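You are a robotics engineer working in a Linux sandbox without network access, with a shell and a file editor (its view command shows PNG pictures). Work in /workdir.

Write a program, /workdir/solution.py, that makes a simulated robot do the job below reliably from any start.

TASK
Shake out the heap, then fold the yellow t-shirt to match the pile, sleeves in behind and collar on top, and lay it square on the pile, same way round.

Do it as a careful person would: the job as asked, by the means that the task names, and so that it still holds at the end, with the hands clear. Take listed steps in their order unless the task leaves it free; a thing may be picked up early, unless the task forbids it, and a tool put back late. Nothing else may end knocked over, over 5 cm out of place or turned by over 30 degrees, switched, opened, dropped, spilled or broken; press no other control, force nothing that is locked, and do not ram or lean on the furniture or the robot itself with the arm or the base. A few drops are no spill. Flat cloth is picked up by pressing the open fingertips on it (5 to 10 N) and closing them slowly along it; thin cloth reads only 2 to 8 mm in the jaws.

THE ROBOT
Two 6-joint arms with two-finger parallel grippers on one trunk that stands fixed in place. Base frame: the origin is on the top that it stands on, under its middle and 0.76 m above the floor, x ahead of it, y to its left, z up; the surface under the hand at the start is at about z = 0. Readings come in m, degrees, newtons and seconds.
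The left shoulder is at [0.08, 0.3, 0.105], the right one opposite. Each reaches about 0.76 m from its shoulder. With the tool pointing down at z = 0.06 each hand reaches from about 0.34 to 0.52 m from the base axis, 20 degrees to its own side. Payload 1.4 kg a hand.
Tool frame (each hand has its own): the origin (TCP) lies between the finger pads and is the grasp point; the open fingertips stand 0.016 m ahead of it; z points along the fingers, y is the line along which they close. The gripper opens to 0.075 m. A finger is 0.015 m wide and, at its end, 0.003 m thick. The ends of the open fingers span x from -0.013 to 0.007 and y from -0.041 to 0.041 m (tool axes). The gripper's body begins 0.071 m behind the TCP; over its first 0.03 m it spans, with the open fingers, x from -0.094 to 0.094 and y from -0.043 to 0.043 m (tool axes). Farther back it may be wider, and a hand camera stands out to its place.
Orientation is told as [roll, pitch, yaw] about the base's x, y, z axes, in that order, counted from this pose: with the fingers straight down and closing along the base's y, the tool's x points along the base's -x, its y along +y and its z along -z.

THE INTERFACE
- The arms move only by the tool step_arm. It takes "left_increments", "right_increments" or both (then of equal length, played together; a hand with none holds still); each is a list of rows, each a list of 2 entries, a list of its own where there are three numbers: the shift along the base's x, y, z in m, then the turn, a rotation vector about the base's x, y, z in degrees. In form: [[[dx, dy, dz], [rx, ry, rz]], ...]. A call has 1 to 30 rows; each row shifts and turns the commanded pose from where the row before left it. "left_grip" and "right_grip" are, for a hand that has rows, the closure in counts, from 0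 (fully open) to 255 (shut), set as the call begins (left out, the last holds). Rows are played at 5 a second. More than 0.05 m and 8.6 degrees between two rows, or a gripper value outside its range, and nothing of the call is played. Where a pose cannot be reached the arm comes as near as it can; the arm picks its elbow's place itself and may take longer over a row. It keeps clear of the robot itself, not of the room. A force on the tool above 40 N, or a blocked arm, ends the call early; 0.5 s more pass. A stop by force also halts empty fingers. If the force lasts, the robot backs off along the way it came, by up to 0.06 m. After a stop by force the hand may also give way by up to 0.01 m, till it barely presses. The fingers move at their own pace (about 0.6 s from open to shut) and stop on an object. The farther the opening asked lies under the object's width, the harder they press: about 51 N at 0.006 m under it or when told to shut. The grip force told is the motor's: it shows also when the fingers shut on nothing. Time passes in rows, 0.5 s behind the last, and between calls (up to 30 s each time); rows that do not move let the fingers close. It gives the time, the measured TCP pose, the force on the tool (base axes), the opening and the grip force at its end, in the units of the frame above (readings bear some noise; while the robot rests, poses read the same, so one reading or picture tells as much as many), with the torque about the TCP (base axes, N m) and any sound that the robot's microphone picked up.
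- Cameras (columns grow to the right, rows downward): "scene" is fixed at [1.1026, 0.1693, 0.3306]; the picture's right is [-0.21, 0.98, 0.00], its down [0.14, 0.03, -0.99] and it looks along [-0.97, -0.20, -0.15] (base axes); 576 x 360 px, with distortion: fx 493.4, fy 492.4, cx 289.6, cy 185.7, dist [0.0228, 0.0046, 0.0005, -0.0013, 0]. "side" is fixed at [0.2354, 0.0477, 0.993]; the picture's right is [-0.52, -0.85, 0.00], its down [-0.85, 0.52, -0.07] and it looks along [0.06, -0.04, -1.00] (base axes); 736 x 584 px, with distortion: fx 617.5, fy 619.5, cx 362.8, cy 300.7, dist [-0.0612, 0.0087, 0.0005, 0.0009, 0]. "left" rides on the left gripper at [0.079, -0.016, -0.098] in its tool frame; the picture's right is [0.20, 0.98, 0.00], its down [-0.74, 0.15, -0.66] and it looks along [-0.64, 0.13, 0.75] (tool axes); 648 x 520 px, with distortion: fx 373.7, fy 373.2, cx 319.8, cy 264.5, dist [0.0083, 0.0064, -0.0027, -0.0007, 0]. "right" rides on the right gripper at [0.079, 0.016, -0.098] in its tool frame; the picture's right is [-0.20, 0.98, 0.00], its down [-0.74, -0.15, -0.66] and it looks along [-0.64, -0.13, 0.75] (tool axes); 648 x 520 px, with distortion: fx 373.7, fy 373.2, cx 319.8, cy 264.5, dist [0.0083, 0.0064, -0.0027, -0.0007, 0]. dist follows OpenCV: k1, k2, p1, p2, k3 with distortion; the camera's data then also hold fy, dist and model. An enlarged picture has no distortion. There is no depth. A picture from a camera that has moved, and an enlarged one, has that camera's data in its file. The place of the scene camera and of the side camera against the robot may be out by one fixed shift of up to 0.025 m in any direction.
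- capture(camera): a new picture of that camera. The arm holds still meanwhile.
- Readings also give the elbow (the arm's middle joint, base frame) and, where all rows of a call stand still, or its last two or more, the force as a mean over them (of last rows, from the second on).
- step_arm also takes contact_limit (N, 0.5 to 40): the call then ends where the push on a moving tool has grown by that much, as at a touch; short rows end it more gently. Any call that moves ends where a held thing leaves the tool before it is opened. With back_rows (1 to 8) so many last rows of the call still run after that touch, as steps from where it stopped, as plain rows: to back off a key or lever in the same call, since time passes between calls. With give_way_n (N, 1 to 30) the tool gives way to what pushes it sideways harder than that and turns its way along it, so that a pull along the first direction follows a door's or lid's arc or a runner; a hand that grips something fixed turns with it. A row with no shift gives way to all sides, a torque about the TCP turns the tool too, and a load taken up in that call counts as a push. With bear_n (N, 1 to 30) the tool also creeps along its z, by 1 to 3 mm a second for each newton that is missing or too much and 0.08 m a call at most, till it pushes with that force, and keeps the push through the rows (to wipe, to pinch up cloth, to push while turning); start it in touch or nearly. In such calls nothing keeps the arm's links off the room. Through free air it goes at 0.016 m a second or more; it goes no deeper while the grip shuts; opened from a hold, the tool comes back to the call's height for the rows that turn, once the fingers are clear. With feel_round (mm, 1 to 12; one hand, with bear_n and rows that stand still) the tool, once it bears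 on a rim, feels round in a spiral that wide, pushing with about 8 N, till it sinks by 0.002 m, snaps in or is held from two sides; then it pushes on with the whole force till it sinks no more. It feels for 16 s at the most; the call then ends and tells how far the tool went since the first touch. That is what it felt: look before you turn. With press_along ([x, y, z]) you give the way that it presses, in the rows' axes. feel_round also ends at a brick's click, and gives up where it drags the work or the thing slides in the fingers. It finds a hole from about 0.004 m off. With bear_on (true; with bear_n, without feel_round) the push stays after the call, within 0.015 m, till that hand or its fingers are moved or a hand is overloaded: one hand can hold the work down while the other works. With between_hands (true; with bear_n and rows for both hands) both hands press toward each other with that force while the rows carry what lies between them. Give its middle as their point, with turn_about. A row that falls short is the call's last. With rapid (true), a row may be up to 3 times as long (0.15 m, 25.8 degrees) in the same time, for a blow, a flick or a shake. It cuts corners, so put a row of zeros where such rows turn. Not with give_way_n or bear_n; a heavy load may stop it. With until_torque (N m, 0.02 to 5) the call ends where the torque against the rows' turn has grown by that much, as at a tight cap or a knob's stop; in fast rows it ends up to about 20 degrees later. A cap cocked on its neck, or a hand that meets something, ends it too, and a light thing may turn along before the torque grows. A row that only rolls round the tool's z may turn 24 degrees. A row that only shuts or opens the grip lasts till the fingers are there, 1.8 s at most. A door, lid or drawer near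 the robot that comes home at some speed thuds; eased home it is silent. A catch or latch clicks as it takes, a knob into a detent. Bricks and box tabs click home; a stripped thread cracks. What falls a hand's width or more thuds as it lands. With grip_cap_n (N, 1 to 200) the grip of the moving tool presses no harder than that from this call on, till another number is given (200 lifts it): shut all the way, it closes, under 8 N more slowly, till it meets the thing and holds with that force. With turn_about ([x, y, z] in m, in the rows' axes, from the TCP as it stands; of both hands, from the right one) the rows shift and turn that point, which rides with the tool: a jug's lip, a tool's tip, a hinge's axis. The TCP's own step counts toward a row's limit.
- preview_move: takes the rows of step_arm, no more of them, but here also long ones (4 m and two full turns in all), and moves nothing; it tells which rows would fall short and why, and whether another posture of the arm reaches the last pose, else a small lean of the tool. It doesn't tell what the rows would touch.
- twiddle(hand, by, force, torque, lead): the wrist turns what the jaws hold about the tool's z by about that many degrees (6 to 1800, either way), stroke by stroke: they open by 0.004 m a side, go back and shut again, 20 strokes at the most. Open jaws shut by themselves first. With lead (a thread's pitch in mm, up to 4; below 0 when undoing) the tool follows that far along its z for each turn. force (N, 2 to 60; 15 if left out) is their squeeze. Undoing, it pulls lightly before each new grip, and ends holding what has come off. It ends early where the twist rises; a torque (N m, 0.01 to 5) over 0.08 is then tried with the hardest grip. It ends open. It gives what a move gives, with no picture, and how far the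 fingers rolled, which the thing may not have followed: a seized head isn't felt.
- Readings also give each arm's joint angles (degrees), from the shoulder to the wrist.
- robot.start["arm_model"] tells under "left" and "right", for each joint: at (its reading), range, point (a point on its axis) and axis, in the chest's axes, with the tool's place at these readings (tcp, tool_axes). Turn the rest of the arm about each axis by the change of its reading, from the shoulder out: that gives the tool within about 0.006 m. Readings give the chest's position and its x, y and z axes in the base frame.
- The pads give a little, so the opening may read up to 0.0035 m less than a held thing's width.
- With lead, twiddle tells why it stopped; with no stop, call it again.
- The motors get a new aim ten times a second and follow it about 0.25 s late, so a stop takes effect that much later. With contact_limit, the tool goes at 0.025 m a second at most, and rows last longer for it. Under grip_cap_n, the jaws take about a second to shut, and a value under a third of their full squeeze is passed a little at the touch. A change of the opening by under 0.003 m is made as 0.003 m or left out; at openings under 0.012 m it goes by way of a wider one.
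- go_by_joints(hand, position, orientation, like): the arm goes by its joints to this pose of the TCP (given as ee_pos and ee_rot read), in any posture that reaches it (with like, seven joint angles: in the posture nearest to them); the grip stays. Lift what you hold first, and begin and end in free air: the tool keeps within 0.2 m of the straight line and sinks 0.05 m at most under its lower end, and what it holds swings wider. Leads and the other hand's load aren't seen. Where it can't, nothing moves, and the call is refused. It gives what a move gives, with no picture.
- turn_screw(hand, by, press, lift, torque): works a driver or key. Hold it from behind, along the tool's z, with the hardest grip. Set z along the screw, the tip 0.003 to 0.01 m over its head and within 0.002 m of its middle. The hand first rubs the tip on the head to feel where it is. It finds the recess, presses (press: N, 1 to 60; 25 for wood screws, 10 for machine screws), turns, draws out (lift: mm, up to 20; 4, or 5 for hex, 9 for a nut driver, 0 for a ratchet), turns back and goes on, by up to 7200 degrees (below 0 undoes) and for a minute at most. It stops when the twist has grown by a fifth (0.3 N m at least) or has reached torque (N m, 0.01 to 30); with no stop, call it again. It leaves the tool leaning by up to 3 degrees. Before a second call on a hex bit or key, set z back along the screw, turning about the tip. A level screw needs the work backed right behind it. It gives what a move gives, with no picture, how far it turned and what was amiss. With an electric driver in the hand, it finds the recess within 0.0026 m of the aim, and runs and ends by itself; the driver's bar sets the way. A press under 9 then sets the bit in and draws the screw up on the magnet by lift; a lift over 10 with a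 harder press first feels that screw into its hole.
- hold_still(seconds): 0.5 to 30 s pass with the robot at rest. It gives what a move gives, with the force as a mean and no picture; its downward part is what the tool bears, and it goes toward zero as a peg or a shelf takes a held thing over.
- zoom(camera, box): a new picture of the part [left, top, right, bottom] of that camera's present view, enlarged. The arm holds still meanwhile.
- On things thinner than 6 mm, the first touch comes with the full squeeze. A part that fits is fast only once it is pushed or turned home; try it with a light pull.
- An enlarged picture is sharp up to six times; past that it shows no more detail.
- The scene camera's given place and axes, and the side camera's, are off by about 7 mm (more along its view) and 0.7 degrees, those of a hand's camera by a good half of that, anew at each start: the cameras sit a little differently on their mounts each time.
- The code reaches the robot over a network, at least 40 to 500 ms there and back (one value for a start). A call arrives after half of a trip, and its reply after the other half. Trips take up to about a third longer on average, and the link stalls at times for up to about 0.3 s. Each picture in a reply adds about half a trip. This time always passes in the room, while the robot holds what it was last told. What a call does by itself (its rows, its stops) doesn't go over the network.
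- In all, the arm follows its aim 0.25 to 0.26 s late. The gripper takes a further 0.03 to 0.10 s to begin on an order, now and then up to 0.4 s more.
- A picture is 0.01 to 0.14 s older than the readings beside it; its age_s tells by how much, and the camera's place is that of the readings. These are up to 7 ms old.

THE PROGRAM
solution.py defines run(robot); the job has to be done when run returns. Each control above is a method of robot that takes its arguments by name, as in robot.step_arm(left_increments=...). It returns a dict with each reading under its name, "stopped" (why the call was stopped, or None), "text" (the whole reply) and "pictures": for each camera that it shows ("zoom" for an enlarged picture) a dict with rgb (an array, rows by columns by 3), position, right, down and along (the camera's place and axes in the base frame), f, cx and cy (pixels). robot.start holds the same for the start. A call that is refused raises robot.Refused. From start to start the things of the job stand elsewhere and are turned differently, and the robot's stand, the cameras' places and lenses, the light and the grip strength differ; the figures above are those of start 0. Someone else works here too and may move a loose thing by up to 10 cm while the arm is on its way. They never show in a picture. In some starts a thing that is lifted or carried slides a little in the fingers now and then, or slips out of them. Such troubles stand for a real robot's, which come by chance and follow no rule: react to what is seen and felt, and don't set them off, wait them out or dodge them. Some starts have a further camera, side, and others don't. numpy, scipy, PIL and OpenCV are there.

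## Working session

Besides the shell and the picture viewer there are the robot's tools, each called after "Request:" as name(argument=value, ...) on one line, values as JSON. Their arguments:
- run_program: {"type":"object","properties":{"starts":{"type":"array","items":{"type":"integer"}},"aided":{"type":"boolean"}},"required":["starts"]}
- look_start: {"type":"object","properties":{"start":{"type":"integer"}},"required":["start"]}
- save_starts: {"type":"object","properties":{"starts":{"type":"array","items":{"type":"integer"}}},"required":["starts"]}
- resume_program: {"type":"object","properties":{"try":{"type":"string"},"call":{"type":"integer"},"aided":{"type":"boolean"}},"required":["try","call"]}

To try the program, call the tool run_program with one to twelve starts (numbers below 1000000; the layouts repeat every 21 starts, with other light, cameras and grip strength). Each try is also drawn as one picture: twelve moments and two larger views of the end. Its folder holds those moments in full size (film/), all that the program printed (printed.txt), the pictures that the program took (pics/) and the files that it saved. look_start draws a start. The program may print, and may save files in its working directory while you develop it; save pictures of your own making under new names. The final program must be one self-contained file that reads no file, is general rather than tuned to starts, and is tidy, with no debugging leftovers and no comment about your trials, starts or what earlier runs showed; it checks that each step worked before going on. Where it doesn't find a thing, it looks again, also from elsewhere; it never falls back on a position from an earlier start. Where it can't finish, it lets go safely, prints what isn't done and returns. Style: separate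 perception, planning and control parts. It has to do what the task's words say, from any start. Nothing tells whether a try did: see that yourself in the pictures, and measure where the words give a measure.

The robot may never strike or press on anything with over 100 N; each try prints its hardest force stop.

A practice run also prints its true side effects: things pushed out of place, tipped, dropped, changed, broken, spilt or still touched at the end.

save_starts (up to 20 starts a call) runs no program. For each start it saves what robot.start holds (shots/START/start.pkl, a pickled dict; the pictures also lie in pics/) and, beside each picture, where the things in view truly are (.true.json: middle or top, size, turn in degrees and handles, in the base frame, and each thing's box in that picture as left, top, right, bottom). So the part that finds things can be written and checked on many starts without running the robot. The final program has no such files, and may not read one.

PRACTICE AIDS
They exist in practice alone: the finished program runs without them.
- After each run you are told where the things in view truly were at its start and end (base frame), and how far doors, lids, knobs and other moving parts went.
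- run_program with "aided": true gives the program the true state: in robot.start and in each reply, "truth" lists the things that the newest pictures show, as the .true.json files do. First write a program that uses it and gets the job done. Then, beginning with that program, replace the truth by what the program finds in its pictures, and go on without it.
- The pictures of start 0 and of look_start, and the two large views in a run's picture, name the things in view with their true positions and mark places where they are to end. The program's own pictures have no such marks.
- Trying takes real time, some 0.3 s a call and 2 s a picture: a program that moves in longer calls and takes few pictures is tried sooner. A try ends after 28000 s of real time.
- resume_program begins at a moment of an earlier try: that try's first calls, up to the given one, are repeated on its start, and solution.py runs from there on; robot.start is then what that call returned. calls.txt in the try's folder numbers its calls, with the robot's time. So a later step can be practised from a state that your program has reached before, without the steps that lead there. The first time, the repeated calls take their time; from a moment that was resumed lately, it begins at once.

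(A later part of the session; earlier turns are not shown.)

```bash
cd /workdir/dev; wc -l src/*.py exps/*.py; cat src/a_geometry.py
```

```text
   216 src/a_geometry.py
   575 src/b_perception.py
   421 src/c_planning.py
   207 src/d_control.py
   170 src/e_job.py
    86 src/z_hooks.py
    40 exps/e1.py
    31 exps/e2.py
    77 exps/e3.py
   100 exps/e4.py
    24 exps/e5.py
    24 exps/e6.py
    10 exps/e7.py
    15 exps/e8.py
    37 exps/e9.py
     5 exps/r.py
  2038 total
"""Shake out a heaped t-shirt, fold it like those on the pile and lay it on the pile.

The parts, in order: geometry, the arms' model, perception, planning, control and the job.
Lengths are in metres and angles in degrees, in the base frame unless told otherwise.
"""
import itertools
import math
from collections import namedtuple

import cv2
import numpy as np
from scipy import ndimage, optimize
from scipy.spatial.transform import Rotation


# ======================================================================================
# Geometry
# ======================================================================================

def vec(*values):
    return np.array(values, float)


def unit(angle):
    return vec(math.cos(math.radians(angle)), math.sin(math.radians(angle)))


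def angle_of(v):
    return math.degrees(math.atan2(v[1], v[0]))


def wrap(angle):
    return (angle + 180.0) % 360.0 - 180.0


def at(xy, z):
    return vec(xy[0], xy[1], z)


def norm(v):
    return np.linalg.norm(v, axis=-1)


def about(axis, angle):
    """Rotation matrices about x, y or z (0, 1, 2), one for each angle."""
    a = np.radians(np.asarray(angle, float))
    i, j = (axis + 1) % 3, (axis + 2) % 3
    m = np.zeros(a.shape + (3, 3))
    m[..., axis, axis] = 1
    m[..., i, i] = m[..., j, j] = np.cos(a)
    m[..., j, i] = np.sin(a)
    m[..., i, j] = -np.sin(a)
    return m


def resample(points, step):
    """Evenly spaced points along a polyline."""
    points = np.asarray(points, float)
    run_length = np.r_[0, np.cumsum(norm(np.diff(points, axis=0)))]
    s = np.linspace(0, run_length[-1], max(2, int(run_length[-1] / step) + 1))
    return np.stack([np.interp(s, run_length, c) for c in points.T], -1)


class Frame:
    """A place and a direction on the table: u runs along the direction, t to its left."""

    def __init__(self, origin, angle):
        self.origin, self.angle = np.asarray(origin, float), float(angle)
        self.axes = np.stack([unit(angle), unit(angle + 90)])

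    def world(self, ut):
        return self.origin + np.asarray(ut, float) @ self.axes

    def local(self, xy):
        return (np.asarray(xy, float) - self.origin) @ self.axes.T


# ======================================================================================
# The arms' model
# ======================================================================================

HANDS = ("left", "right")
SIDE = {"left": 1, "right": -1}
BASE = {hand: vec(0.06, 0.3 * SIDE[hand]) for hand in HANDS}
POST = vec(-0.04, 0)
DOWN = np.diag([-1.0, 1.0, -1.0])
TIP = vec(-0.003, 0, 0.016)                 # the fingertips, from the TCP (tool axes)
CAMERA, CAMERA_SLANT = vec(0.082, 0, -0.114), 40     # from the fingertips; its lean toward them
WRIST_TO_TIP = vec(0.041, 0, 0.1823)
SHOULDER, UPPER_ARM, FOREARM, WRIST_LINK, ELBOW_BEND = (0.02, 0.105), 0.264, 0.2522, 0.074, 13.75
FULL_REACH = 0.71
JOINT_LIMITS = np.array([[-140, 140], [-80, 118], [24, 170], [-88, 88], [-88, 88], [-118, 118]])
LOOK_JOINTS = {"left": vec(34, -16, 92, 82, -53, -112), "right": vec(-34, -16, 92, 82, 53, 112)}

# Balls (x, y, z, radius) that stand for the upper arm, the forearm, the wrist and the gripper.
ARM_BALLS = (
    [(-0.15, 0, 0, 0.036), (-0.1, 0, 0, 0.036), (-0.05, 0, 0, 0.036), (0, 0.038, 0, 0.038), (0, -0.038, 0, 0.038)],
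    [(-0.2, 0.035, 0.04, 0.03), (-0.2, -0.035, 0.04, 0.03), (-0.155, 0, 0.04, 0.034), (-0.11, 0, 0.038, 0.036),
     (-0.06, 0, 0.012, 0.032), (-0.005, 0.035, 0, 0.022), (-0.005, -0.035, 0, 0.022)],
    [(-0.025, 0, 0.076, 0.026), (0.015, 0, 0.09, 0.019), (0, 0, 0.035, 0.024)],
    [(-0.041, 0, -0.158, 0.025), (-0.041, 0, -0.117, 0.025), (-0.1, 0, -0.104, 0.015), (-0.01, 0.042, -0.092, 0.013),
     (-0.01, -0.042, -0.092, 0.013), (-0.045, 0.022, -0.048, 0.01), (-0.045, -0.022, -0.048, 0.01),
     (0, 0.02, -0.01, 0.012), (0, -0.02, -0.01, 0.012), (0.04, 0, -0.11, 0.012), (0.086, 0, -0.117, 0.02)])
BALL_RADII = np.array([ball[3] for part in ARM_BALLS for ball in part])

Pose = namedtuple("Pose", "tip rot")


def attitude(heading, tilt=0.0, roll=0.0):
    """The tool's axes. The fingers close across the heading; tilt leans them along it."""
    return about(2, heading) @ about(1, -np.asarray(tilt)) @ about(0, roll) @ DOWN


def bearing(hand, point):
    return angle_of(point[:2] - BASE[hand])


def joints_for(hand, tip, rot):
    """Joint angles for one pose or an array of them, and how far they are from their limits."""
    wrist = tip - rot @ WRIST_TO_TIP
    dx, dy = wrist[..., 0] - BASE[hand][0], wrist[..., 1] - BASE[hand][1]
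    swing, radius = np.degrees(np.arctan2(dy, dx)), np.hypot(dx, dy)
    local = about(2, -swing) @ rot
    yaw = np.degrees(np.arcsin(np.clip(local[..., 1, 2], -1, 1)))
    pitch = np.arctan2(-local[..., 2, 2], local[..., 0, 2])
    rest = about(2, -yaw) @ about(1, -np.degrees(pitch)) @ local
    roll = np.degrees(np.arctan2(rest[..., 2, 1], rest[..., 1, 1]))
    out = radius - WRIST_LINK * np.cos(pitch) - SHOULDER[0]
    up = wrist[..., 2] + WRIST_LINK * np.sin(pitch) - SHOULDER[1]
    cosine = (out ** 2 + up ** 2 - UPPER_ARM ** 2 - FOREARM ** 2) / (2 * UPPER_ARM * FOREARM)
    bend = np.arccos(np.clip(cosine, -1, 1))
    shoulder = np.degrees(np.arctan2(out, up)
                          - np.arctan2(FOREARM * np.sin(bend), UPPER_ARM + FOREARM * np.cos(bend)))
    elbow = np.degrees(bend) + ELBOW_BEND
    q = np.stack([swing, shoulder, elbow, np.degrees(pitch) + 90 - shoulder - elbow, yaw, roll], -1)
    margin = np.minimum(q - JOINT_LIMITS[:, 0], JOINT_LIMITS[:, 1] - q).min(-1)
    margin = np.where(cosine > 1, -15 - 50 * (cosine - 1), margin)
    return q, np.where(radius < 0.07, -99.0, margin)


def links(hand, q):
    """The places and axes of the elbow's, the forearm's and the wrist's far ends, and the tool's pose."""
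    swing, shoulder, elbow, flex, yaw, roll = np.moveaxis(q, -1, 0)
    place = at(BASE[hand], 0) + about(2, swing) @ vec(SHOULDER[0], 0, SHOULDER[1])
    frames = []
    for length, pitch in ((UPPER_ARM, shoulder - 90), (FOREARM, shoulder + elbow - ELBOW_BEND - 90),
                          (WRIST_LINK, shoulder + elbow + flex - 90)):
        axes = about(2, swing) @ about(1, pitch)
        place = place + length * axes[..., 0]
        frames.append(Pose(place, axes))
    rot = axes @ about(2, yaw) @ about(0, roll) @ about(1, 90)
    return frames + [Pose(place + rot @ WRIST_TO_TIP, rot)]


def balls(hand, tip, rot):
    """The middles of the balls that stand for an arm, in the order of BALL_RADII."""
    frames = links(hand, joints_for(hand, tip, rot)[0])[:3] + [Pose(tip, rot)]
    return np.concatenate([place[..., None, :] + np.array(part)[:, :3] @ np.swapaxes(axes, -1, -2)
                           for (place, axes), part in zip(frames, ARM_BALLS)], -2)


def clearance(left, right):
    """The gap between the two arms, from their balls."""
    gaps = norm(left[..., :, None, :] - right[..., None, :, :]) - BALL_RADII[:, None] - BALL_RADII
    return gaps.min((-1, -2))


def strain(hand, tip, rot, floor=0.0):
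    """Zero for a pose that is well in reach, with the gripper's body clear of the arm's own foot,
    of the post between the arms and of what lies under it; else how far the pose is from that."""
    camera = tip + rot @ CAMERA
    body = tip + rot @ vec(-0.02, 0, -0.12)
    lowest = tip[..., 2] - 0.087 * rot[..., 2, 2] - 0.094 * np.abs(rot[..., 2, 0]) - 0.043 * np.abs(rot[..., 2, 1])
    intrusion = np.maximum.reduce([0.125 - norm(camera[..., :2] - BASE[hand]),
                                   0.16 - norm(body[..., :2] - BASE[hand]),
                                   0.085 - norm(camera[..., :2] - POST),
                                   0.13 - norm(body[..., :2] - POST),
                                   floor + 0.004 - lowest])
    return np.maximum(4 - joints_for(hand, tip, rot)[1], 0) + 300 * np.maximum(intrusion, 0)


def leant(hand, tip, rot):
    """The pose, with the tool leant toward or away from the arm's foot by as little as it needs."""
    if joints_for(hand, tip, rot)[1] >= 4:
        return Pose(tip, rot)
    b = bearing(hand, tip)
    leans = np.arange(-40, 141.0)
    rots = about(2, b) @ about(1, -leans) @ about(2, -b) @ rot
    return Pose(tip, rots[(np.minimum(joints_for(hand, tip, rots)[1], 4) - 0.01 * np.abs(leans)).argmax()])


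def highest(hand, place, wished):
    """The wished height, or as much of it as the arm reaches over that place."""
    out = norm(place - BASE[hand]) - SHOULDER[0]
    return min(wished, SHOULDER[1] + math.sqrt(max(FULL_REACH ** 2 - (out + 0.02) ** 2, 0.0)))


def finger_bodies(pose, opening):
    """Points whose convex hulls hold the two fingers and the front of the gripper."""
    sections = ((0.0185, (-0.013, 0.009), 0.005), (-0.05, (-0.022, 0.019), 0.021), (-0.07, (-0.025, 0.021), 0.024))
    parts = [[(x, side * (opening / 2 + y), z) for z, xs, wide in sections for x in xs for y in (-0.002, wide)]
             for side in (1, -1)]
    parts.append([(x, y, z) for x in (-0.02, 0.024) for y in (-0.047, 0.047) for z in (-0.069, -0.085)])
    return [pose.tip + (np.array(part) - TIP) @ pose.rot.T for part in parts]


def arm_bodies(hand, pose):
    """Points whose convex hulls hold an arm's links, its gripper and its camera."""
    elbow, flex, wrist, _ = (link.tip for link in links(hand, joints_for(hand, *pose)[0]))
    shoulder = at(BASE[hand], SHOULDER[1])
    palm, camera = (pose.tip + pose.rot @ p for p in (vec(0, 0, -0.1), CAMERA))
    ball = np.array([d for d in np.ndindex(3, 3, 3) if d != (1, 1, 1)]) - 1.0
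    ball /= norm(ball)[:, None]
    rods = ((shoulder, elbow, 0.06), (elbow, flex, 0.06), (flex, wrist, 0.06), (wrist, palm, 0.065),
            (palm, camera, 0.03))
    return [np.vstack([start + radius * ball, end + radius * ball]) for start, end, radius in rods]
```

```bash
cd /workdir/dev; cat src/b_perception.py
```

```text
# ======================================================================================
# Perception
# ======================================================================================

CELL = 0.002                                # the maps' grid; rows run along x, columns along y
MAP_ORIGIN, MAP_SHAPE = vec(-0.1, -0.7), (540, 700)
CLOTH_Z, STRIP_Z, FOLDED_Z = 0.004, 0.009, 0.013     # how high the cloth's edges lie, fold by fold

# Half the shirt's outline: u from the collar's tips toward the hem, t from the middle.
TOP_EDGE = [(0.015, 0), (0.012, 0.035), (0.0, 0.054), (0.010, 0.064), (0.037, 0.137)]
SLEEVE = [(0.037, 0.137), (0.066, 0.195), (0.102, 0.252), (0.188, 0.207), (0.185, 0.168)]
BODY = [(0.185, 0.168), (0.45, 0.153), (0.45, 0)]
SHIRT_LENGTH, HEM_HALF = BODY[1]
FOLDED = TOP_EDGE[:4] + [(0.022, 0.093), (0.213, 0.083), (0.222, 0.074), (0.223, 0)]
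FOLDED_LENGTH, PILE_TOP = 0.223, 0.042
FOLDED_MIDDLE = vec(FOLDED_LENGTH / 2, 0)

STRIP_HALF = 0.085, 0.083                   # at the collar and at the hem

COLLAR_SHOWS, FRONT_SHOWS, HEM_SHOWS = 2.65, 0.052, 1.4
PILE_BERTH = 0.035

UNSEEN, OTHER, TABLE, SHIRT, PILE_BLUE, PILE_GREEN = range(6)


def mirrored(half):
    """Both halves of an outline that begins or ends on the middle line."""
    half = np.array(half, float)
    return np.vstack([half[::-1] * (1, -1), half])


SHIRT_OUTLINE = resample(mirrored(TOP_EDGE + SLEEVE[1:] + BODY[1:]), 0.006)
FOLDED_OUTLINE = resample(mirrored(FOLDED), 0.006)


def cell_of(xy):
    return (np.asarray(xy) - MAP_ORIGIN) / CELL


def place_of(cells):
    return np.asarray(cells) * CELL + MAP_ORIGIN


MAP_PLACES = place_of(np.moveaxis(np.indices(MAP_SHAPE), 0, -1)).astype(np.float32)


def sample(grid, xy):
    """A map's values at these places."""
    cells = np.moveaxis(cell_of(xy), -1, 0)
    return ndimage.map_coordinates(grid, cells, order=1, mode="nearest", output=np.float32)


def disc(radius):
    return cv2.getStructuringElement(cv2.MORPH_ELLIPSE, (2 * radius + 1,) * 2)


def grown(mask, radius):
    return cv2.dilate(mask.astype(np.uint8), disc(radius)) > 0


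def opened(mask, radius):
    return cv2.morphologyEx(mask.astype(np.uint8), cv2.MORPH_OPEN, disc(radius)) > 0


def closed(mask, radius):
    return cv2.morphologyEx(mask.astype(np.uint8), cv2.MORPH_CLOSE, disc(radius)) > 0


def depth_in(mask):
    """The distance from a mask's border in cells: positive inside, negative outside."""
    inside = cv2.distanceTransform(mask.astype(np.uint8), cv2.DIST_L2, 5)
    outside = cv2.distanceTransform((~mask).astype(np.uint8), cv2.DIST_L2, 5)
    return np.clip(np.where(mask, inside - 0.5, 0.5 - outside), -1e3, 1e3)


def border_of(mask):
    """The outer border of a mask's largest patch, as (row, column), in order."""
    contours = cv2.findContours(mask.astype(np.uint8), cv2.RETR_EXTERNAL, cv2.CHAIN_APPROX_NONE)[0]
    return max(contours, key=cv2.contourArea)[:, 0, ::-1].astype(float)


def classify(rgb):
    """What each pixel shows, by its colour against the grey of the table."""
    log = np.log(cv2.GaussianBlur(rgb, (0, 0), 0.7).astype(np.float32) + 6)
    red, yellow, light = log[..., 0] - log[..., 1], log[..., 1] - log[..., 2], log[..., 1]
    grey = (np.abs(red) < 0.15) & (yellow > -0.22) & (yellow < 0.12) & (light > math.log(95))
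    if grey.mean() > 0.03:
        red, yellow = red - np.median(red[grey]), yellow - np.median(yellow[grey])
    labels = np.full(light.shape, OTHER, np.uint8)
    labels[(np.abs(red) < 0.09) & (red + yellow < 0.13) & (yellow > -0.14)] = TABLE
    labels[(red < -0.2) & (yellow < -0.1)] = PILE_BLUE
    labels[(red < -0.17) & (yellow > 0.05)] = PILE_GREEN
    labels[(yellow > 0.58) & (red > 0.02) & (red < 0.5) & (yellow > 1.9 * red)] = SHIRT
    return labels


class View:
    """One picture, with the geometry that lays it on the table."""

    def __init__(self, name, picture, bodies=(), shift=(0, 0)):
        self.name, self.rgb = name, picture["rgb"]
        self.position = np.asarray(picture["position"], float)
        self.axes = np.array([picture[k] for k in ("right", "down", "along")], float)
        self.focal = vec(picture["f"], picture.get("fy") or picture["f"])
        self.centre = vec(picture["cx"], picture["cy"])
        dist = picture.get("dist")
        self.dist = np.zeros(5) if dist is None else np.asarray(dist, float)
        self.labels = classify(self.rgb)
        for body in bodies:
            self._hide(body)
        self.position = self.position + at(shift, 0)

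    def _hide(self, body):
        """Marks what a part of the robot may cover as unseen, unless it is plainly cloth."""
        body = body[(body - self.position) @ self.axes[2] > 0.02]
        if len(body) > 2:
            cover = np.zeros(self.labels.shape, np.uint8)
            cv2.fillConvexPoly(cover, cv2.convexHull(self.pixels(body).astype(np.int32)), 1)
            self.labels[(cover > 0) & (self.labels < SHIRT)] = UNSEEN

    def camera(self, change=None):
        """The camera's place and axes after a small turn (degrees) and shift."""
        if change is None:
            return self.position, self.axes
        turn = Rotation.from_rotvec(change[:3], degrees=True).as_matrix()
        return self.position + change[3:], self.axes @ turn.T

    def pixels(self, points, change=None):
        position, axes = self.camera(change)
        d = (points - position) @ axes.T
        depth = np.maximum(d[..., 2], 1e-3)
        x, y = np.clip(d[..., 0] / depth, -3, 3), np.clip(d[..., 1] / depth, -3, 3)
        k1, k2, p1, p2, _ = self.dist
        r2 = x * x + y * y
        scale = 1 + k1 * r2 + k2 * r2 * r2
        return np.stack([x * scale + 2 * p1 * x * y + p2 * (r2 + 2 * x * x),
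                         y * scale + 2 * p2 * x * y + p1 * (r2 + 2 * y * y)], -1) * self.focal + self.centre

    def rays(self, pixels):
        matrix = np.array([[self.focal[0], 0, self.centre[0]], [0, self.focal[1], self.centre[1]], [0, 0, 1]])
        flat = cv2.undistortPoints(np.asarray(pixels, float).reshape(-1, 1, 2), matrix, self.dist)[:, 0]
        return np.c_[flat, np.ones(len(flat))]

    def ground(self, rays, z, change=None):
        position, axes = self.camera(change)
        d = rays @ axes
        return position + d * ((z - position[2]) / np.minimum(d[:, 2], -0.05))[:, None]

    def laid(self, image, z, smooth=False):
        """An image of this picture's size, laid on the map at this height."""
        step = 10
        coarse = place_of(np.moveaxis(np.indices(np.array(MAP_SHAPE) // step), 0, -1) * step + (step - 1) / 2)
        uv = self.pixels(np.dstack([coarse, np.full(coarse.shape[:2], z)])).astype(np.float32)
        uv = cv2.resize(uv, MAP_SHAPE[::-1], interpolation=cv2.INTER_LINEAR)
        return cv2.remap(image, uv[..., 0], uv[..., 1], cv2.INTER_LINEAR if smooth else cv2.INTER_NEAREST)

    def steepness(self):
        """For each cell of the map, the sine of the angle under which the camera sees it."""
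        return self.position[2] / np.hypot(norm(MAP_PLACES - self.position[:2]), self.position[2])


def patch_near(mask, place, least_area):
    """The patch of a mask that lies nearest to a place, or None."""
    count, index, stats, centres = cv2.connectedComponentsWithStats(opened(mask, 1).astype(np.uint8))
    large = [k for k in range(1, count) if stats[k, cv2.CC_STAT_AREA] * CELL ** 2 >= least_area]
    if not large:
        return None
    return index == min(large, key=lambda k: norm(place_of(centres[k, ::-1]) - place))


def shirt_in(labels, place):
    """The shirt's silhouette on a map of labels: the yellow patch near the place, holes filled."""
    patch = patch_near(closed(labels == SHIRT, 2), place, 0.006)
    if patch is None or norm(MAP_PLACES[patch].mean(0) - place) > 0.42:
        return None
    return ndimage.binary_fill_holes(patch)


def align(views, place, z):
    """Corrects the hand cameras' poses so that all views agree on the shirt's outline."""
    marks = []
    for view in views:
        labels = view.laid(view.labels, z)
        shirt = shirt_in(labels, place)
        if shirt is None:
            continue
        known = ~grown(labels == UNSEEN, 3)
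        border = border_of(shirt).astype(int)
        border = border[known[tuple(border.T)]][::4]
        if len(border) > 15:
            rays = view.rays(view.pixels(np.c_[place_of(border), np.full(len(border), z)]))
            marks.append((view, rays, depth_in(shirt) * CELL, known.astype(np.float32)))
    loose = [view for view, *_ in marks if view.name in HANDS]
    if len(marks) < 2:
        return
    spread = vec(2.5, 2.5, 2.5, 0.006, 0.006, 0.006)

    def misfit(x, scale):
        change = {view: x[6 * k:6 * k + 6] * spread for k, view in enumerate(loose)}
        terms = [x]
        for view, rays, _, _ in marks:
            points = view.ground(rays, z, change.get(view))
            for other, _, depth, known in marks:
                if other is not view:
                    position, axes = other.camera(change.get(other))
                    seen_at = other.ground((points - position) @ axes.T, z)[:, :2]
                    gap = (sample(depth, seen_at) - CELL / 2) / scale
                    terms.append(np.arctan(gap) * sample(known, seen_at))
        return np.concatenate(terms)

    x = np.zeros(6 * len(loose))
    for scale in (0.02, 0.005):
        x = optimize.least_squares(misfit, x + 1e-3, args=(scale,), max_nfev=10,
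                                   jac=lambda x, scale: slopes(misfit, x, scale)).x
    for k, view in enumerate(loose):
        view.position, view.axes = view.camera(x[6 * k:6 * k + 6] * spread)


def slopes(function, x, *args):
    here = function(x, *args)
    return np.stack([(function(x + 0.02 * e, *args) - here) / 0.02 for e in np.eye(len(x))], -1)


class Scene:
    """The views of one moment, merged into a map of the table."""

    def __init__(self, views, place, z=CLOTH_Z):
        self.views, self.z = views, z
        self.labels, self.light = self.merged(z)
        self.shirt = shirt_in(self.labels, place)
        if self.shirt is not None:
            self.depth = depth_in(self.shirt) * CELL
            self.points = MAP_PLACES[self.shirt].astype(float)
            self.centre, self.area = self.points.mean(0), len(self.points) * CELL ** 2
            self.border = place_of(border_of(self.shirt))
            self.seen = sample(grown(self.labels == UNSEEN, 3), self.border) < 0.5

    def merged(self, z):
        """Labels and brightness at this height, each cell from the view that sees it best."""
        labels, light = np.zeros(MAP_SHAPE, np.uint8), np.zeros(MAP_SHAPE, np.float32)
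        best = np.zeros(MAP_SHAPE)
        for view in self.views:
            own = view.laid(view.labels, z)
            merit = np.where(own == UNSEEN, 0, view.steepness() + (view.name == "side"))
            better = merit > best
            labels[better], best[better] = own[better], merit[better]
            light[better] = view.laid(view.rgb.mean(2).astype(np.float32), z, smooth=True)[better]
        return labels, light

    def whole(self):
        return self.shirt is not None and self.seen.mean() > 0.985


def smooth_border(scene):
    """The silhouette's border in even steps of one cell."""
    border = ndimage.gaussian_filter1d(scene.border, 1.0, axis=0, mode="wrap")
    return resample(np.vstack([border, border[:1]]), CELL)[:-1]


Corner = namedtuple("Corner", "merit place inward edges")


def corners_of(scene, reach=0.028):
    """The silhouette's sharp corners, best first: (merit, place, inward direction, its two edges)."""
    border, n = smooth_border(scene), int(reach / CELL)
    back, ahead = np.roll(border, n, 0) - border, np.roll(border, -n, 0) - border
    cosine = (back * ahead).sum(1) / (norm(back) * norm(ahead) + 1e-9)
    crooked = np.zeros(len(border))
    for sign, chord in ((1, back), (-1, ahead)):
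        for k in range(3, n - 1, 2):
            d = np.roll(border, sign * k, 0) - border
            off = np.abs(d[:, 0] * chord[:, 1] - d[:, 1] * chord[:, 0]) / (norm(chord) + 1e-9)
            crooked = np.maximum(crooked, off)
    convex = sample(scene.depth, border + (back + ahead) / 3) > 0
    seen = sample(grown(scene.labels == UNSEEN, 4), border) < 0.5
    merit = np.minimum(cosine, 0.05) - 90 * crooked + 6 * norm(border - scene.centre)
    peaks = (cosine == ndimage.maximum_filter1d(cosine, n, mode="wrap")) & (cosine > -0.7) & convex & seen
    found = []
    for i in np.flatnonzero(peaks):
        edges = back[i] / norm(back[i]), ahead[i] / norm(ahead[i])
        found.append(Corner(merit[i], border[i], angle_of(edges[0] + edges[1]), [angle_of(e) for e in edges]))
    return sorted(found, key=lambda corner: -corner.merit)


Collar = namedtuple("Collar", "frame merit front")


def inward_along(scene, border):
    """For each place of the silhouette's border, the direction into the cloth."""
    onward = np.roll(border, -2, 0) - np.roll(border, 2, 0)
    inward = onward[:, ::-1] * (1, -1) / (norm(onward)[:, None] + 1e-9)
    return inward * np.sign(np.mean(sample(scene.depth, border + 0.006 * inward)))


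def find_collar(scene, expected=None):
    """The stretch of the silhouette's border that is most like the collar: a hollow arc between
    two tips, with a seam behind it. Less will do where it is expected."""
    border, shade = smooth_border(scene), shade_of(scene.light, scene.shirt)
    inward = inward_along(scene, border)
    middle = (np.roll(border, 6, 0) + np.roll(border, -6, 0)) / 2
    pointed = np.clip(((middle - border) * inward).sum(1) / 0.005, 0, 1)
    seams = np.array([sample(shade, border + d * inward) for d in np.arange(0.009, 0.0165, 0.0015)])
    best = (-math.inf, None)
    for length in range(44, 64, 2):
        index = (np.arange(len(border))[:, None] + np.arange(length + 1)) % len(border)
        arcs = border[index] - border[index[:, :1]]
        width = norm(arcs[:, -1])[:, None] + 1e-9
        along = arcs[:, -1] / width
        across = along[:, ::-1] * (1, -1)
        across *= np.sign((across * inward[index[:, length // 2]]).sum(1))[:, None]
        bow = 1 - (2 * np.einsum("npi,ni->np", arcs, along) / width - 1) ** 2
        offset = np.einsum("npi,ni->np", arcs, across)
        hollow = (offset * bow).sum(1) / ((bow * bow).sum(1) + 1e-9)
        rough = (offset - hollow[:, None] * bow).std(1)
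        seam = np.percentile(seams[:, index[:, 7:-7]], 35, axis=2).max(0)
        merit = (np.clip(seam / 0.03, -1, 1.3) + np.minimum(hollow / 0.01, 1) - np.maximum(hollow - 0.022, 0) / 0.01
                 + 0.6 * (pointed[index[:, 0]] + pointed[index[:, -1]]) - rough / 0.003)
        if expected is not None:
            merit += np.clip(2 - norm(border[index[:, length // 2]] - expected) / 0.04, 0, 1)
        i = merit.argmax()
        if merit[i] > best[0]:
            best = (merit[i], Frame(border[index[i, [0, -1]]].mean(0), angle_of(across[i])))
    merit, frame = best
    return Collar(frame, merit, neckline_strength(shade, frame))


# A straight stretch of the border. merit: how like the hem it is; ends: left and right, looking into the cloth.
Edge = namedtuple("Edge", "merit ends")


def find_edges(scene, collar):
    """The border's straight stretches of about the hem's length, the one most like the hem first."""
    border, shade = smooth_border(scene), shade_of(scene.light, scene.shirt)
    inward = inward_along(scene, border)
    polygon = cv2.approxPolyDP(border.astype(np.float32), 0.006, True)[:, 0]
    edges = []
    for first, last in itertools.permutations([norm(border - p).argmin() for p in polygon], 2):
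        index = (first + np.arange((last - first) % len(border) + 1)) % len(border)
        ends = border[[first, last]]
        length, chord = norm(ends[1] - ends[0]), Frame(ends[0], angle_of(ends[1] - ends[0]))
        crooked = np.abs(chord.local(border[index])[:, 1]).max()
        if not 0.2 < length < 0.36 or crooked > 0.03 or len(index) * CELL > 1.2 * length:
            continue
        sense = 1 if inward[index].sum(0) @ chord.axes[1] > 0 else -1
        into = sense * chord.axes[1]
        beyond = border[[first - 18, (last + 18) % len(border)]] - ends
        turns = np.degrees(np.arctan2(beyond @ into, (beyond @ chord.axes[0]) * (-1, 1)))
        stitch = max(np.median(sample(shade, border[index[5:-5]] + d * into)) for d in np.arange(0.009, 0.014, 0.0015))
        merit = (np.clip(turns / 80, -1, 1).sum() - abs(length - 0.29) / 0.2 - crooked / 0.04
                 + 0.5 * np.clip(stitch / 0.02, 0, 1))
        if collar.merit > COLLAR_SHOWS:
            merit += np.clip((collar.frame.local(ends.mean(0))[0] - 0.27) / 0.08, -2, 0.5)
        edges.append(Edge(merit, ends[::sense]))
    return sorted(edges, key=lambda edge: -edge.merit)


Folded = namedtuple("Folded", "frame seen misfit sure")


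def find_folded(mask, hidden, light):
    """A folded shirt's frame, the share of its outline that is seen, the misfit there, and
    whether its neckline bears the direction out."""
    depth, known = depth_in(mask) * CELL, (~grown(hidden, 3)).astype(np.float32)

    def frame_at(x):
        return Frame(Frame(x[:2] * 0.01, x[2] * 3).world(-FOLDED_MIDDLE), x[2] * 3)

    def gaps(x):
        outline = frame_at(x).world(FOLDED_OUTLINE)
        seen = sample(known, outline)
        return np.r_[np.arctan(sample(depth, outline) / 0.008) * seen, 0.6 * (1 - seen)]

    shade, fits = shade_of(light, mask), []
    for angle in range(0, 360, 30):
        fit = optimize.least_squares(gaps, vec(*MAP_PLACES[mask].mean(0) * 100, angle / 3),
                                     jac=lambda x: slopes(gaps, x), max_nfev=15)
        fits.append((fit.cost, frame_at(fit.x)))
    fits = [(cost, frame, neckline_strength(shade, frame)) for cost, frame in sorted(fits, key=lambda f: f[0])[:6]]
    _, frame, neckline = min(fits, key=lambda fit: fit[0] - 500 * min(fit[2], 0.04))
    outline = frame.world(FOLDED_OUTLINE)
    seen = sample(known, outline) > 0.5
    misfit = np.abs(sample(depth, outline[seen])).mean() if seen.any() else math.inf
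    return Folded(frame, seen.mean(), misfit, neckline > 0.025)


def find_pile(scene):
    """The pile's top shirt, or None."""
    labels, light = scene.merged(PILE_TOP - 0.004)
    top = patch_near(closed(labels == PILE_BLUE, 2), vec(0.35, 0), 0.012)
    if top is None:
        return None
    return find_folded(ndimage.binary_fill_holes(top), (labels == UNSEEN) | (labels == SHIRT), light)


def shade_of(light, mask):
    """How much darker each cell of a garment is than the cloth around it."""
    inner = (~grown(~mask, 2)).astype(np.float32)
    log = np.log(light + 5)
    near, far = (cv2.GaussianBlur(log * inner, (0, 0), s) / (cv2.GaussianBlur(inner, (0, 0), s) + 1e-4)
                 for s in (0.8, 4))
    return (far - near) * inner


def neckline_strength(shade, frame):
    """How plainly the deep front neckline shows below the collar's tips at this frame."""
    a = np.radians(np.linspace(-62, 62, 30))
    depth, width, aside = (g[..., None] for g in np.meshgrid(
        np.arange(0.048, 0.076, 0.002), (0.056, 0.062, 0.068), np.arange(-0.008, 0.009, 0.004)))
    arcs = np.stack([depth * np.cos(a), width * np.sin(a) + aside], -1)
    return float(np.median(sample(shade, frame.world(arcs)), -1).max())


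def border_place(scene, start, toward, length):
    """The place that far along the silhouette's border from a start."""
    border = smooth_border(scene)
    i = norm(border - start).argmin()
    sense = 1 if (border[(i + 8) % len(border)] - border[i - 8]) @ toward > 0 else -1
    return border[(i + sense * round(length / CELL)) % len(border)]


def inward_at(scene, place):
    """The direction in which one gets deepest into the silhouette from a place."""
    ways = np.array([unit(angle) for angle in range(0, 360, 15)])
    return ways[sample(scene.depth, place + 0.015 * ways).argmax()]


def filling(outline, step=0.01):
    """Points that fill an outline evenly."""
    outline = np.asarray(outline, np.float32)
    grid = np.stack(np.meshgrid(*(np.arange(lo + step / 2, hi, step)
                                  for lo, hi in zip(outline.min(0), outline.max(0)))), -1).reshape(-1, 2)
    return grid[[cv2.pointPolygonTest(outline, tuple(map(float, p)), False) > 0 for p in grid]]


def strip_half(u):
    """Half the width that the shirt is to have once its sides are folded in."""
    return np.interp(u, (0, SHIRT_LENGTH), STRIP_HALF)


def extent(points, frame, side, stations):
    """How far points reach to one side of a frame's middle line, at stations along it."""
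    u, t = frame.local(points).T
    return np.array([(side * t[np.abs(u - station) < 0.005]).max(initial=0) for station in stations])


def line_through(x, y):
    """The slope and the offset of the line that suits most of the points."""
    i, j = np.triu_indices(len(x), len(x) // 3)
    slope = np.median((y[j] - y[i]) / (x[j] - x[i]))
    return vec(slope, np.median(y - slope * x))


Laid = namedtuple("Laid", "frame length folded wide narrow whole")


def lying_length(scene, frame):
    u, t = frame.local(scene.points).T
    return min(u[np.abs(t - lane) < 0.012].max(initial=0) for lane in (-0.05, 0, 0.05))


def find_laid(scene, collar):
    """The shirt as it lies at full length: its frame and length; the sides that are folded in; for each
    side the most by which it is wider and narrower than its fold would be; and the share of the body
    that is there. None if it lies too short for that."""
    frame = Frame(collar.frame.origin, angle_of(scene.centre - collar.frame.origin))
    for _ in range(4):
        flank = np.arange(0.22, max(lying_length(scene, frame) - 0.045, 0.3), 0.005)
        slope = np.mean([side * line_through(flank, extent(scene.points, frame, side, flank))[0] for side in (1, -1)])
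        frame = Frame(frame.origin, frame.angle + math.degrees(np.clip(slope, -0.2, 0.2)))
    if lying_length(scene, frame) < 0.36:
        return None
    folded = [side for side in (1, -1) if np.median(extent(scene.points, frame, side, flank)) < 0.122]
    for _ in range(2):
        stations = np.arange(0.04, max(lying_length(scene, frame), 0.36) - 0.045, 0.01)
        edges = {side: extent(scene.points, frame, side, stations) for side in (1, -1)}
        if folded:
            slope, aside = np.mean([side * line_through(stations, edges[side] - strip_half(stations))
                                    for side in folded], 0)
            aside += (len(folded) == 1) * np.clip(frame.local(collar.frame.origin)[1] - aside, -0.005, 0.005)
        else:
            slope, aside = np.median(((edges[1] - edges[-1]) / 2 / stations)[stations > 0.25]), 0
        frame = Frame(frame.world((0, aside)), frame.angle + math.degrees(slope))
    length = lying_length(scene, frame)
    excess = {side: extent(scene.points, frame, side, stations) - strip_half(stations) for side in edges}
    u, t = BODY_FILLING.T
    body = BODY_FILLING[(u < length) & np.all([side * t < 0.07 for side in folded] + [u > 0], 0)]
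    return Laid(frame, length, folded, {side: over.max() for side, over in excess.items()},
                {side: -over.min() for side, over in excess.items()},
                np.mean(sample(scene.depth, frame.world(body)) > -0.004))


BODY_FILLING = filling(mirrored(TOP_EDGE[:4] + [(0.03, 0.1), (0.2, 0.145), (SHIRT_LENGTH, 0.135), (SHIRT_LENGTH, 0)]))
Package = namedtuple("Package", "frame length width misfit sure")


def find_package(scene):
    """The folded shirt: its frame, set about its middle as that of the pile is, its size, how far its
    outline is from that of the pile's shirts, and whether its neckline shows."""
    folded = find_folded(scene.shirt, scene.labels == UNSEEN, scene.light)
    low, high = np.percentile(folded.frame.local(scene.border), (2, 98), axis=0)
    frame = Frame(folded.frame.world((low + high) / 2 - FOLDED_MIDDLE), folded.frame.angle)
    return Package(frame, *(high - low), folded.misfit, folded.sure)


def off_square(frame, pile):
    """The most by which an edge of a folded shirt with this frame lies off that of the pile."""
    corners = np.array([(u, t) for u in (0.02, FOLDED_LENGTH) for t in (-0.085, 0.085)])
    return np.abs(pile.local(frame.world(corners)) - corners).max()


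def pile_stands(scene, frame):
    """Whether what shows of the pile's top, and of the table round it, still suits this frame."""
    labels = scene.merged(PILE_TOP - 0.004)[0]
    top = np.zeros(MAP_SHAPE, np.uint8)
    cv2.fillPoly(top, [np.round(cell_of(frame.world(FOLDED_OUTLINE))[:, ::-1]).astype(np.int32)], 1)
    depth = depth_in(top > 0) * CELL
    amiss = (labels == PILE_BLUE) & (depth < -0.012) | (labels == TABLE) & (depth > 0.008)
    return opened(amiss, 1).sum() * CELL ** 2 < 0.0005


def offset_seen(scene, view, place, sag):
    """How far a close view shows the cloth near a place from where the scene has it, and the misfit left."""
    half, search, band = 60, 25, 0.008
    labels = view.laid(view.labels, scene.z + sag)
    near = np.clip(depth_in(closed(labels == SHIRT, 2)) * CELL, -band, band)
    spread = 0.03 + 0.5 * max(sample(scene.depth, place[None])[0], 0)
    weight = (~grown(labels == UNSEEN, 4) * np.where(np.abs(near) < band, 1, 0.1)
              * np.exp(-0.5 * (norm(MAP_PLACES - place) / spread) ** 2))
    row, column = np.round(cell_of(place)).astype(int)

    def window(grid, size):
        return cv2.getRectSubPix(grid.astype(np.float32), (2 * size + 1,) * 2, (float(column), float(row)))

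    weight = window(weight, half)
    cost = cv2.matchTemplate(window(np.clip(scene.depth, -band, band), half + search), window(near, half),
                             cv2.TM_SQDIFF, mask=np.sqrt(weight)) / (weight.sum() + 1e-6)
    offsets = (search - np.moveaxis(np.indices(cost.shape), 0, -1)) * CELL
    best = np.unravel_index((cost + 4e-6 * np.log1p((norm(offsets) / 0.012) ** 2)).argmin(), cost.shape)
    return offsets[best], math.sqrt(max(cost[best], 0))


class Room:
    """What is known of the table: where its top ends and where the pile and other things stand."""

    def __init__(self):
        self.labels = np.zeros(MAP_SHAPE, np.uint8)
        self.edge = self.pile = None

    def learn(self, scene):
        fresh = scene.labels != UNSEEN
        if scene.shirt is not None:
            fresh &= ~grown(scene.shirt, 4)
        self.labels[fresh] = scene.labels[fresh]
        beyond = opened(closed((self.labels == OTHER) | (self.labels == SHIRT), 2), 10)
        self.edge = -depth_in(beyond) * CELL
        self.pile = -depth_in(opened(closed(self.labels >= PILE_BLUE, 3), 5)) * CELL

    def pile_place(self):
        return MAP_PLACES[self.pile < 0].mean(0) if (self.pile < 0).any() else None

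    def free(self, places):
        """Whether the fingers can be set on the table at these places."""
        return (sample(self.edge, places) > 0.015) & (sample(self.pile, places) > PILE_BERTH)

    def cramped(self, places):
        """How badly the pile or the table's edge is in the way of fingers at these places."""
        return ((np.maximum(PILE_BERTH + 0.015 - sample(self.pile, places), 0) / 0.01) ** 2
                + (np.clip(0.03 - sample(self.edge, places), 0, 0.1) / 0.015) ** 2)

    def hazard(self, places):
        """How bad it is for cloth to lie at these places."""
        return (np.clip((0.015 - sample(self.edge, places)) / 0.03, 0, 4)
                + 1.5 * np.clip((0.015 - sample(self.pile, places)) / 0.03, 0, 2))
```

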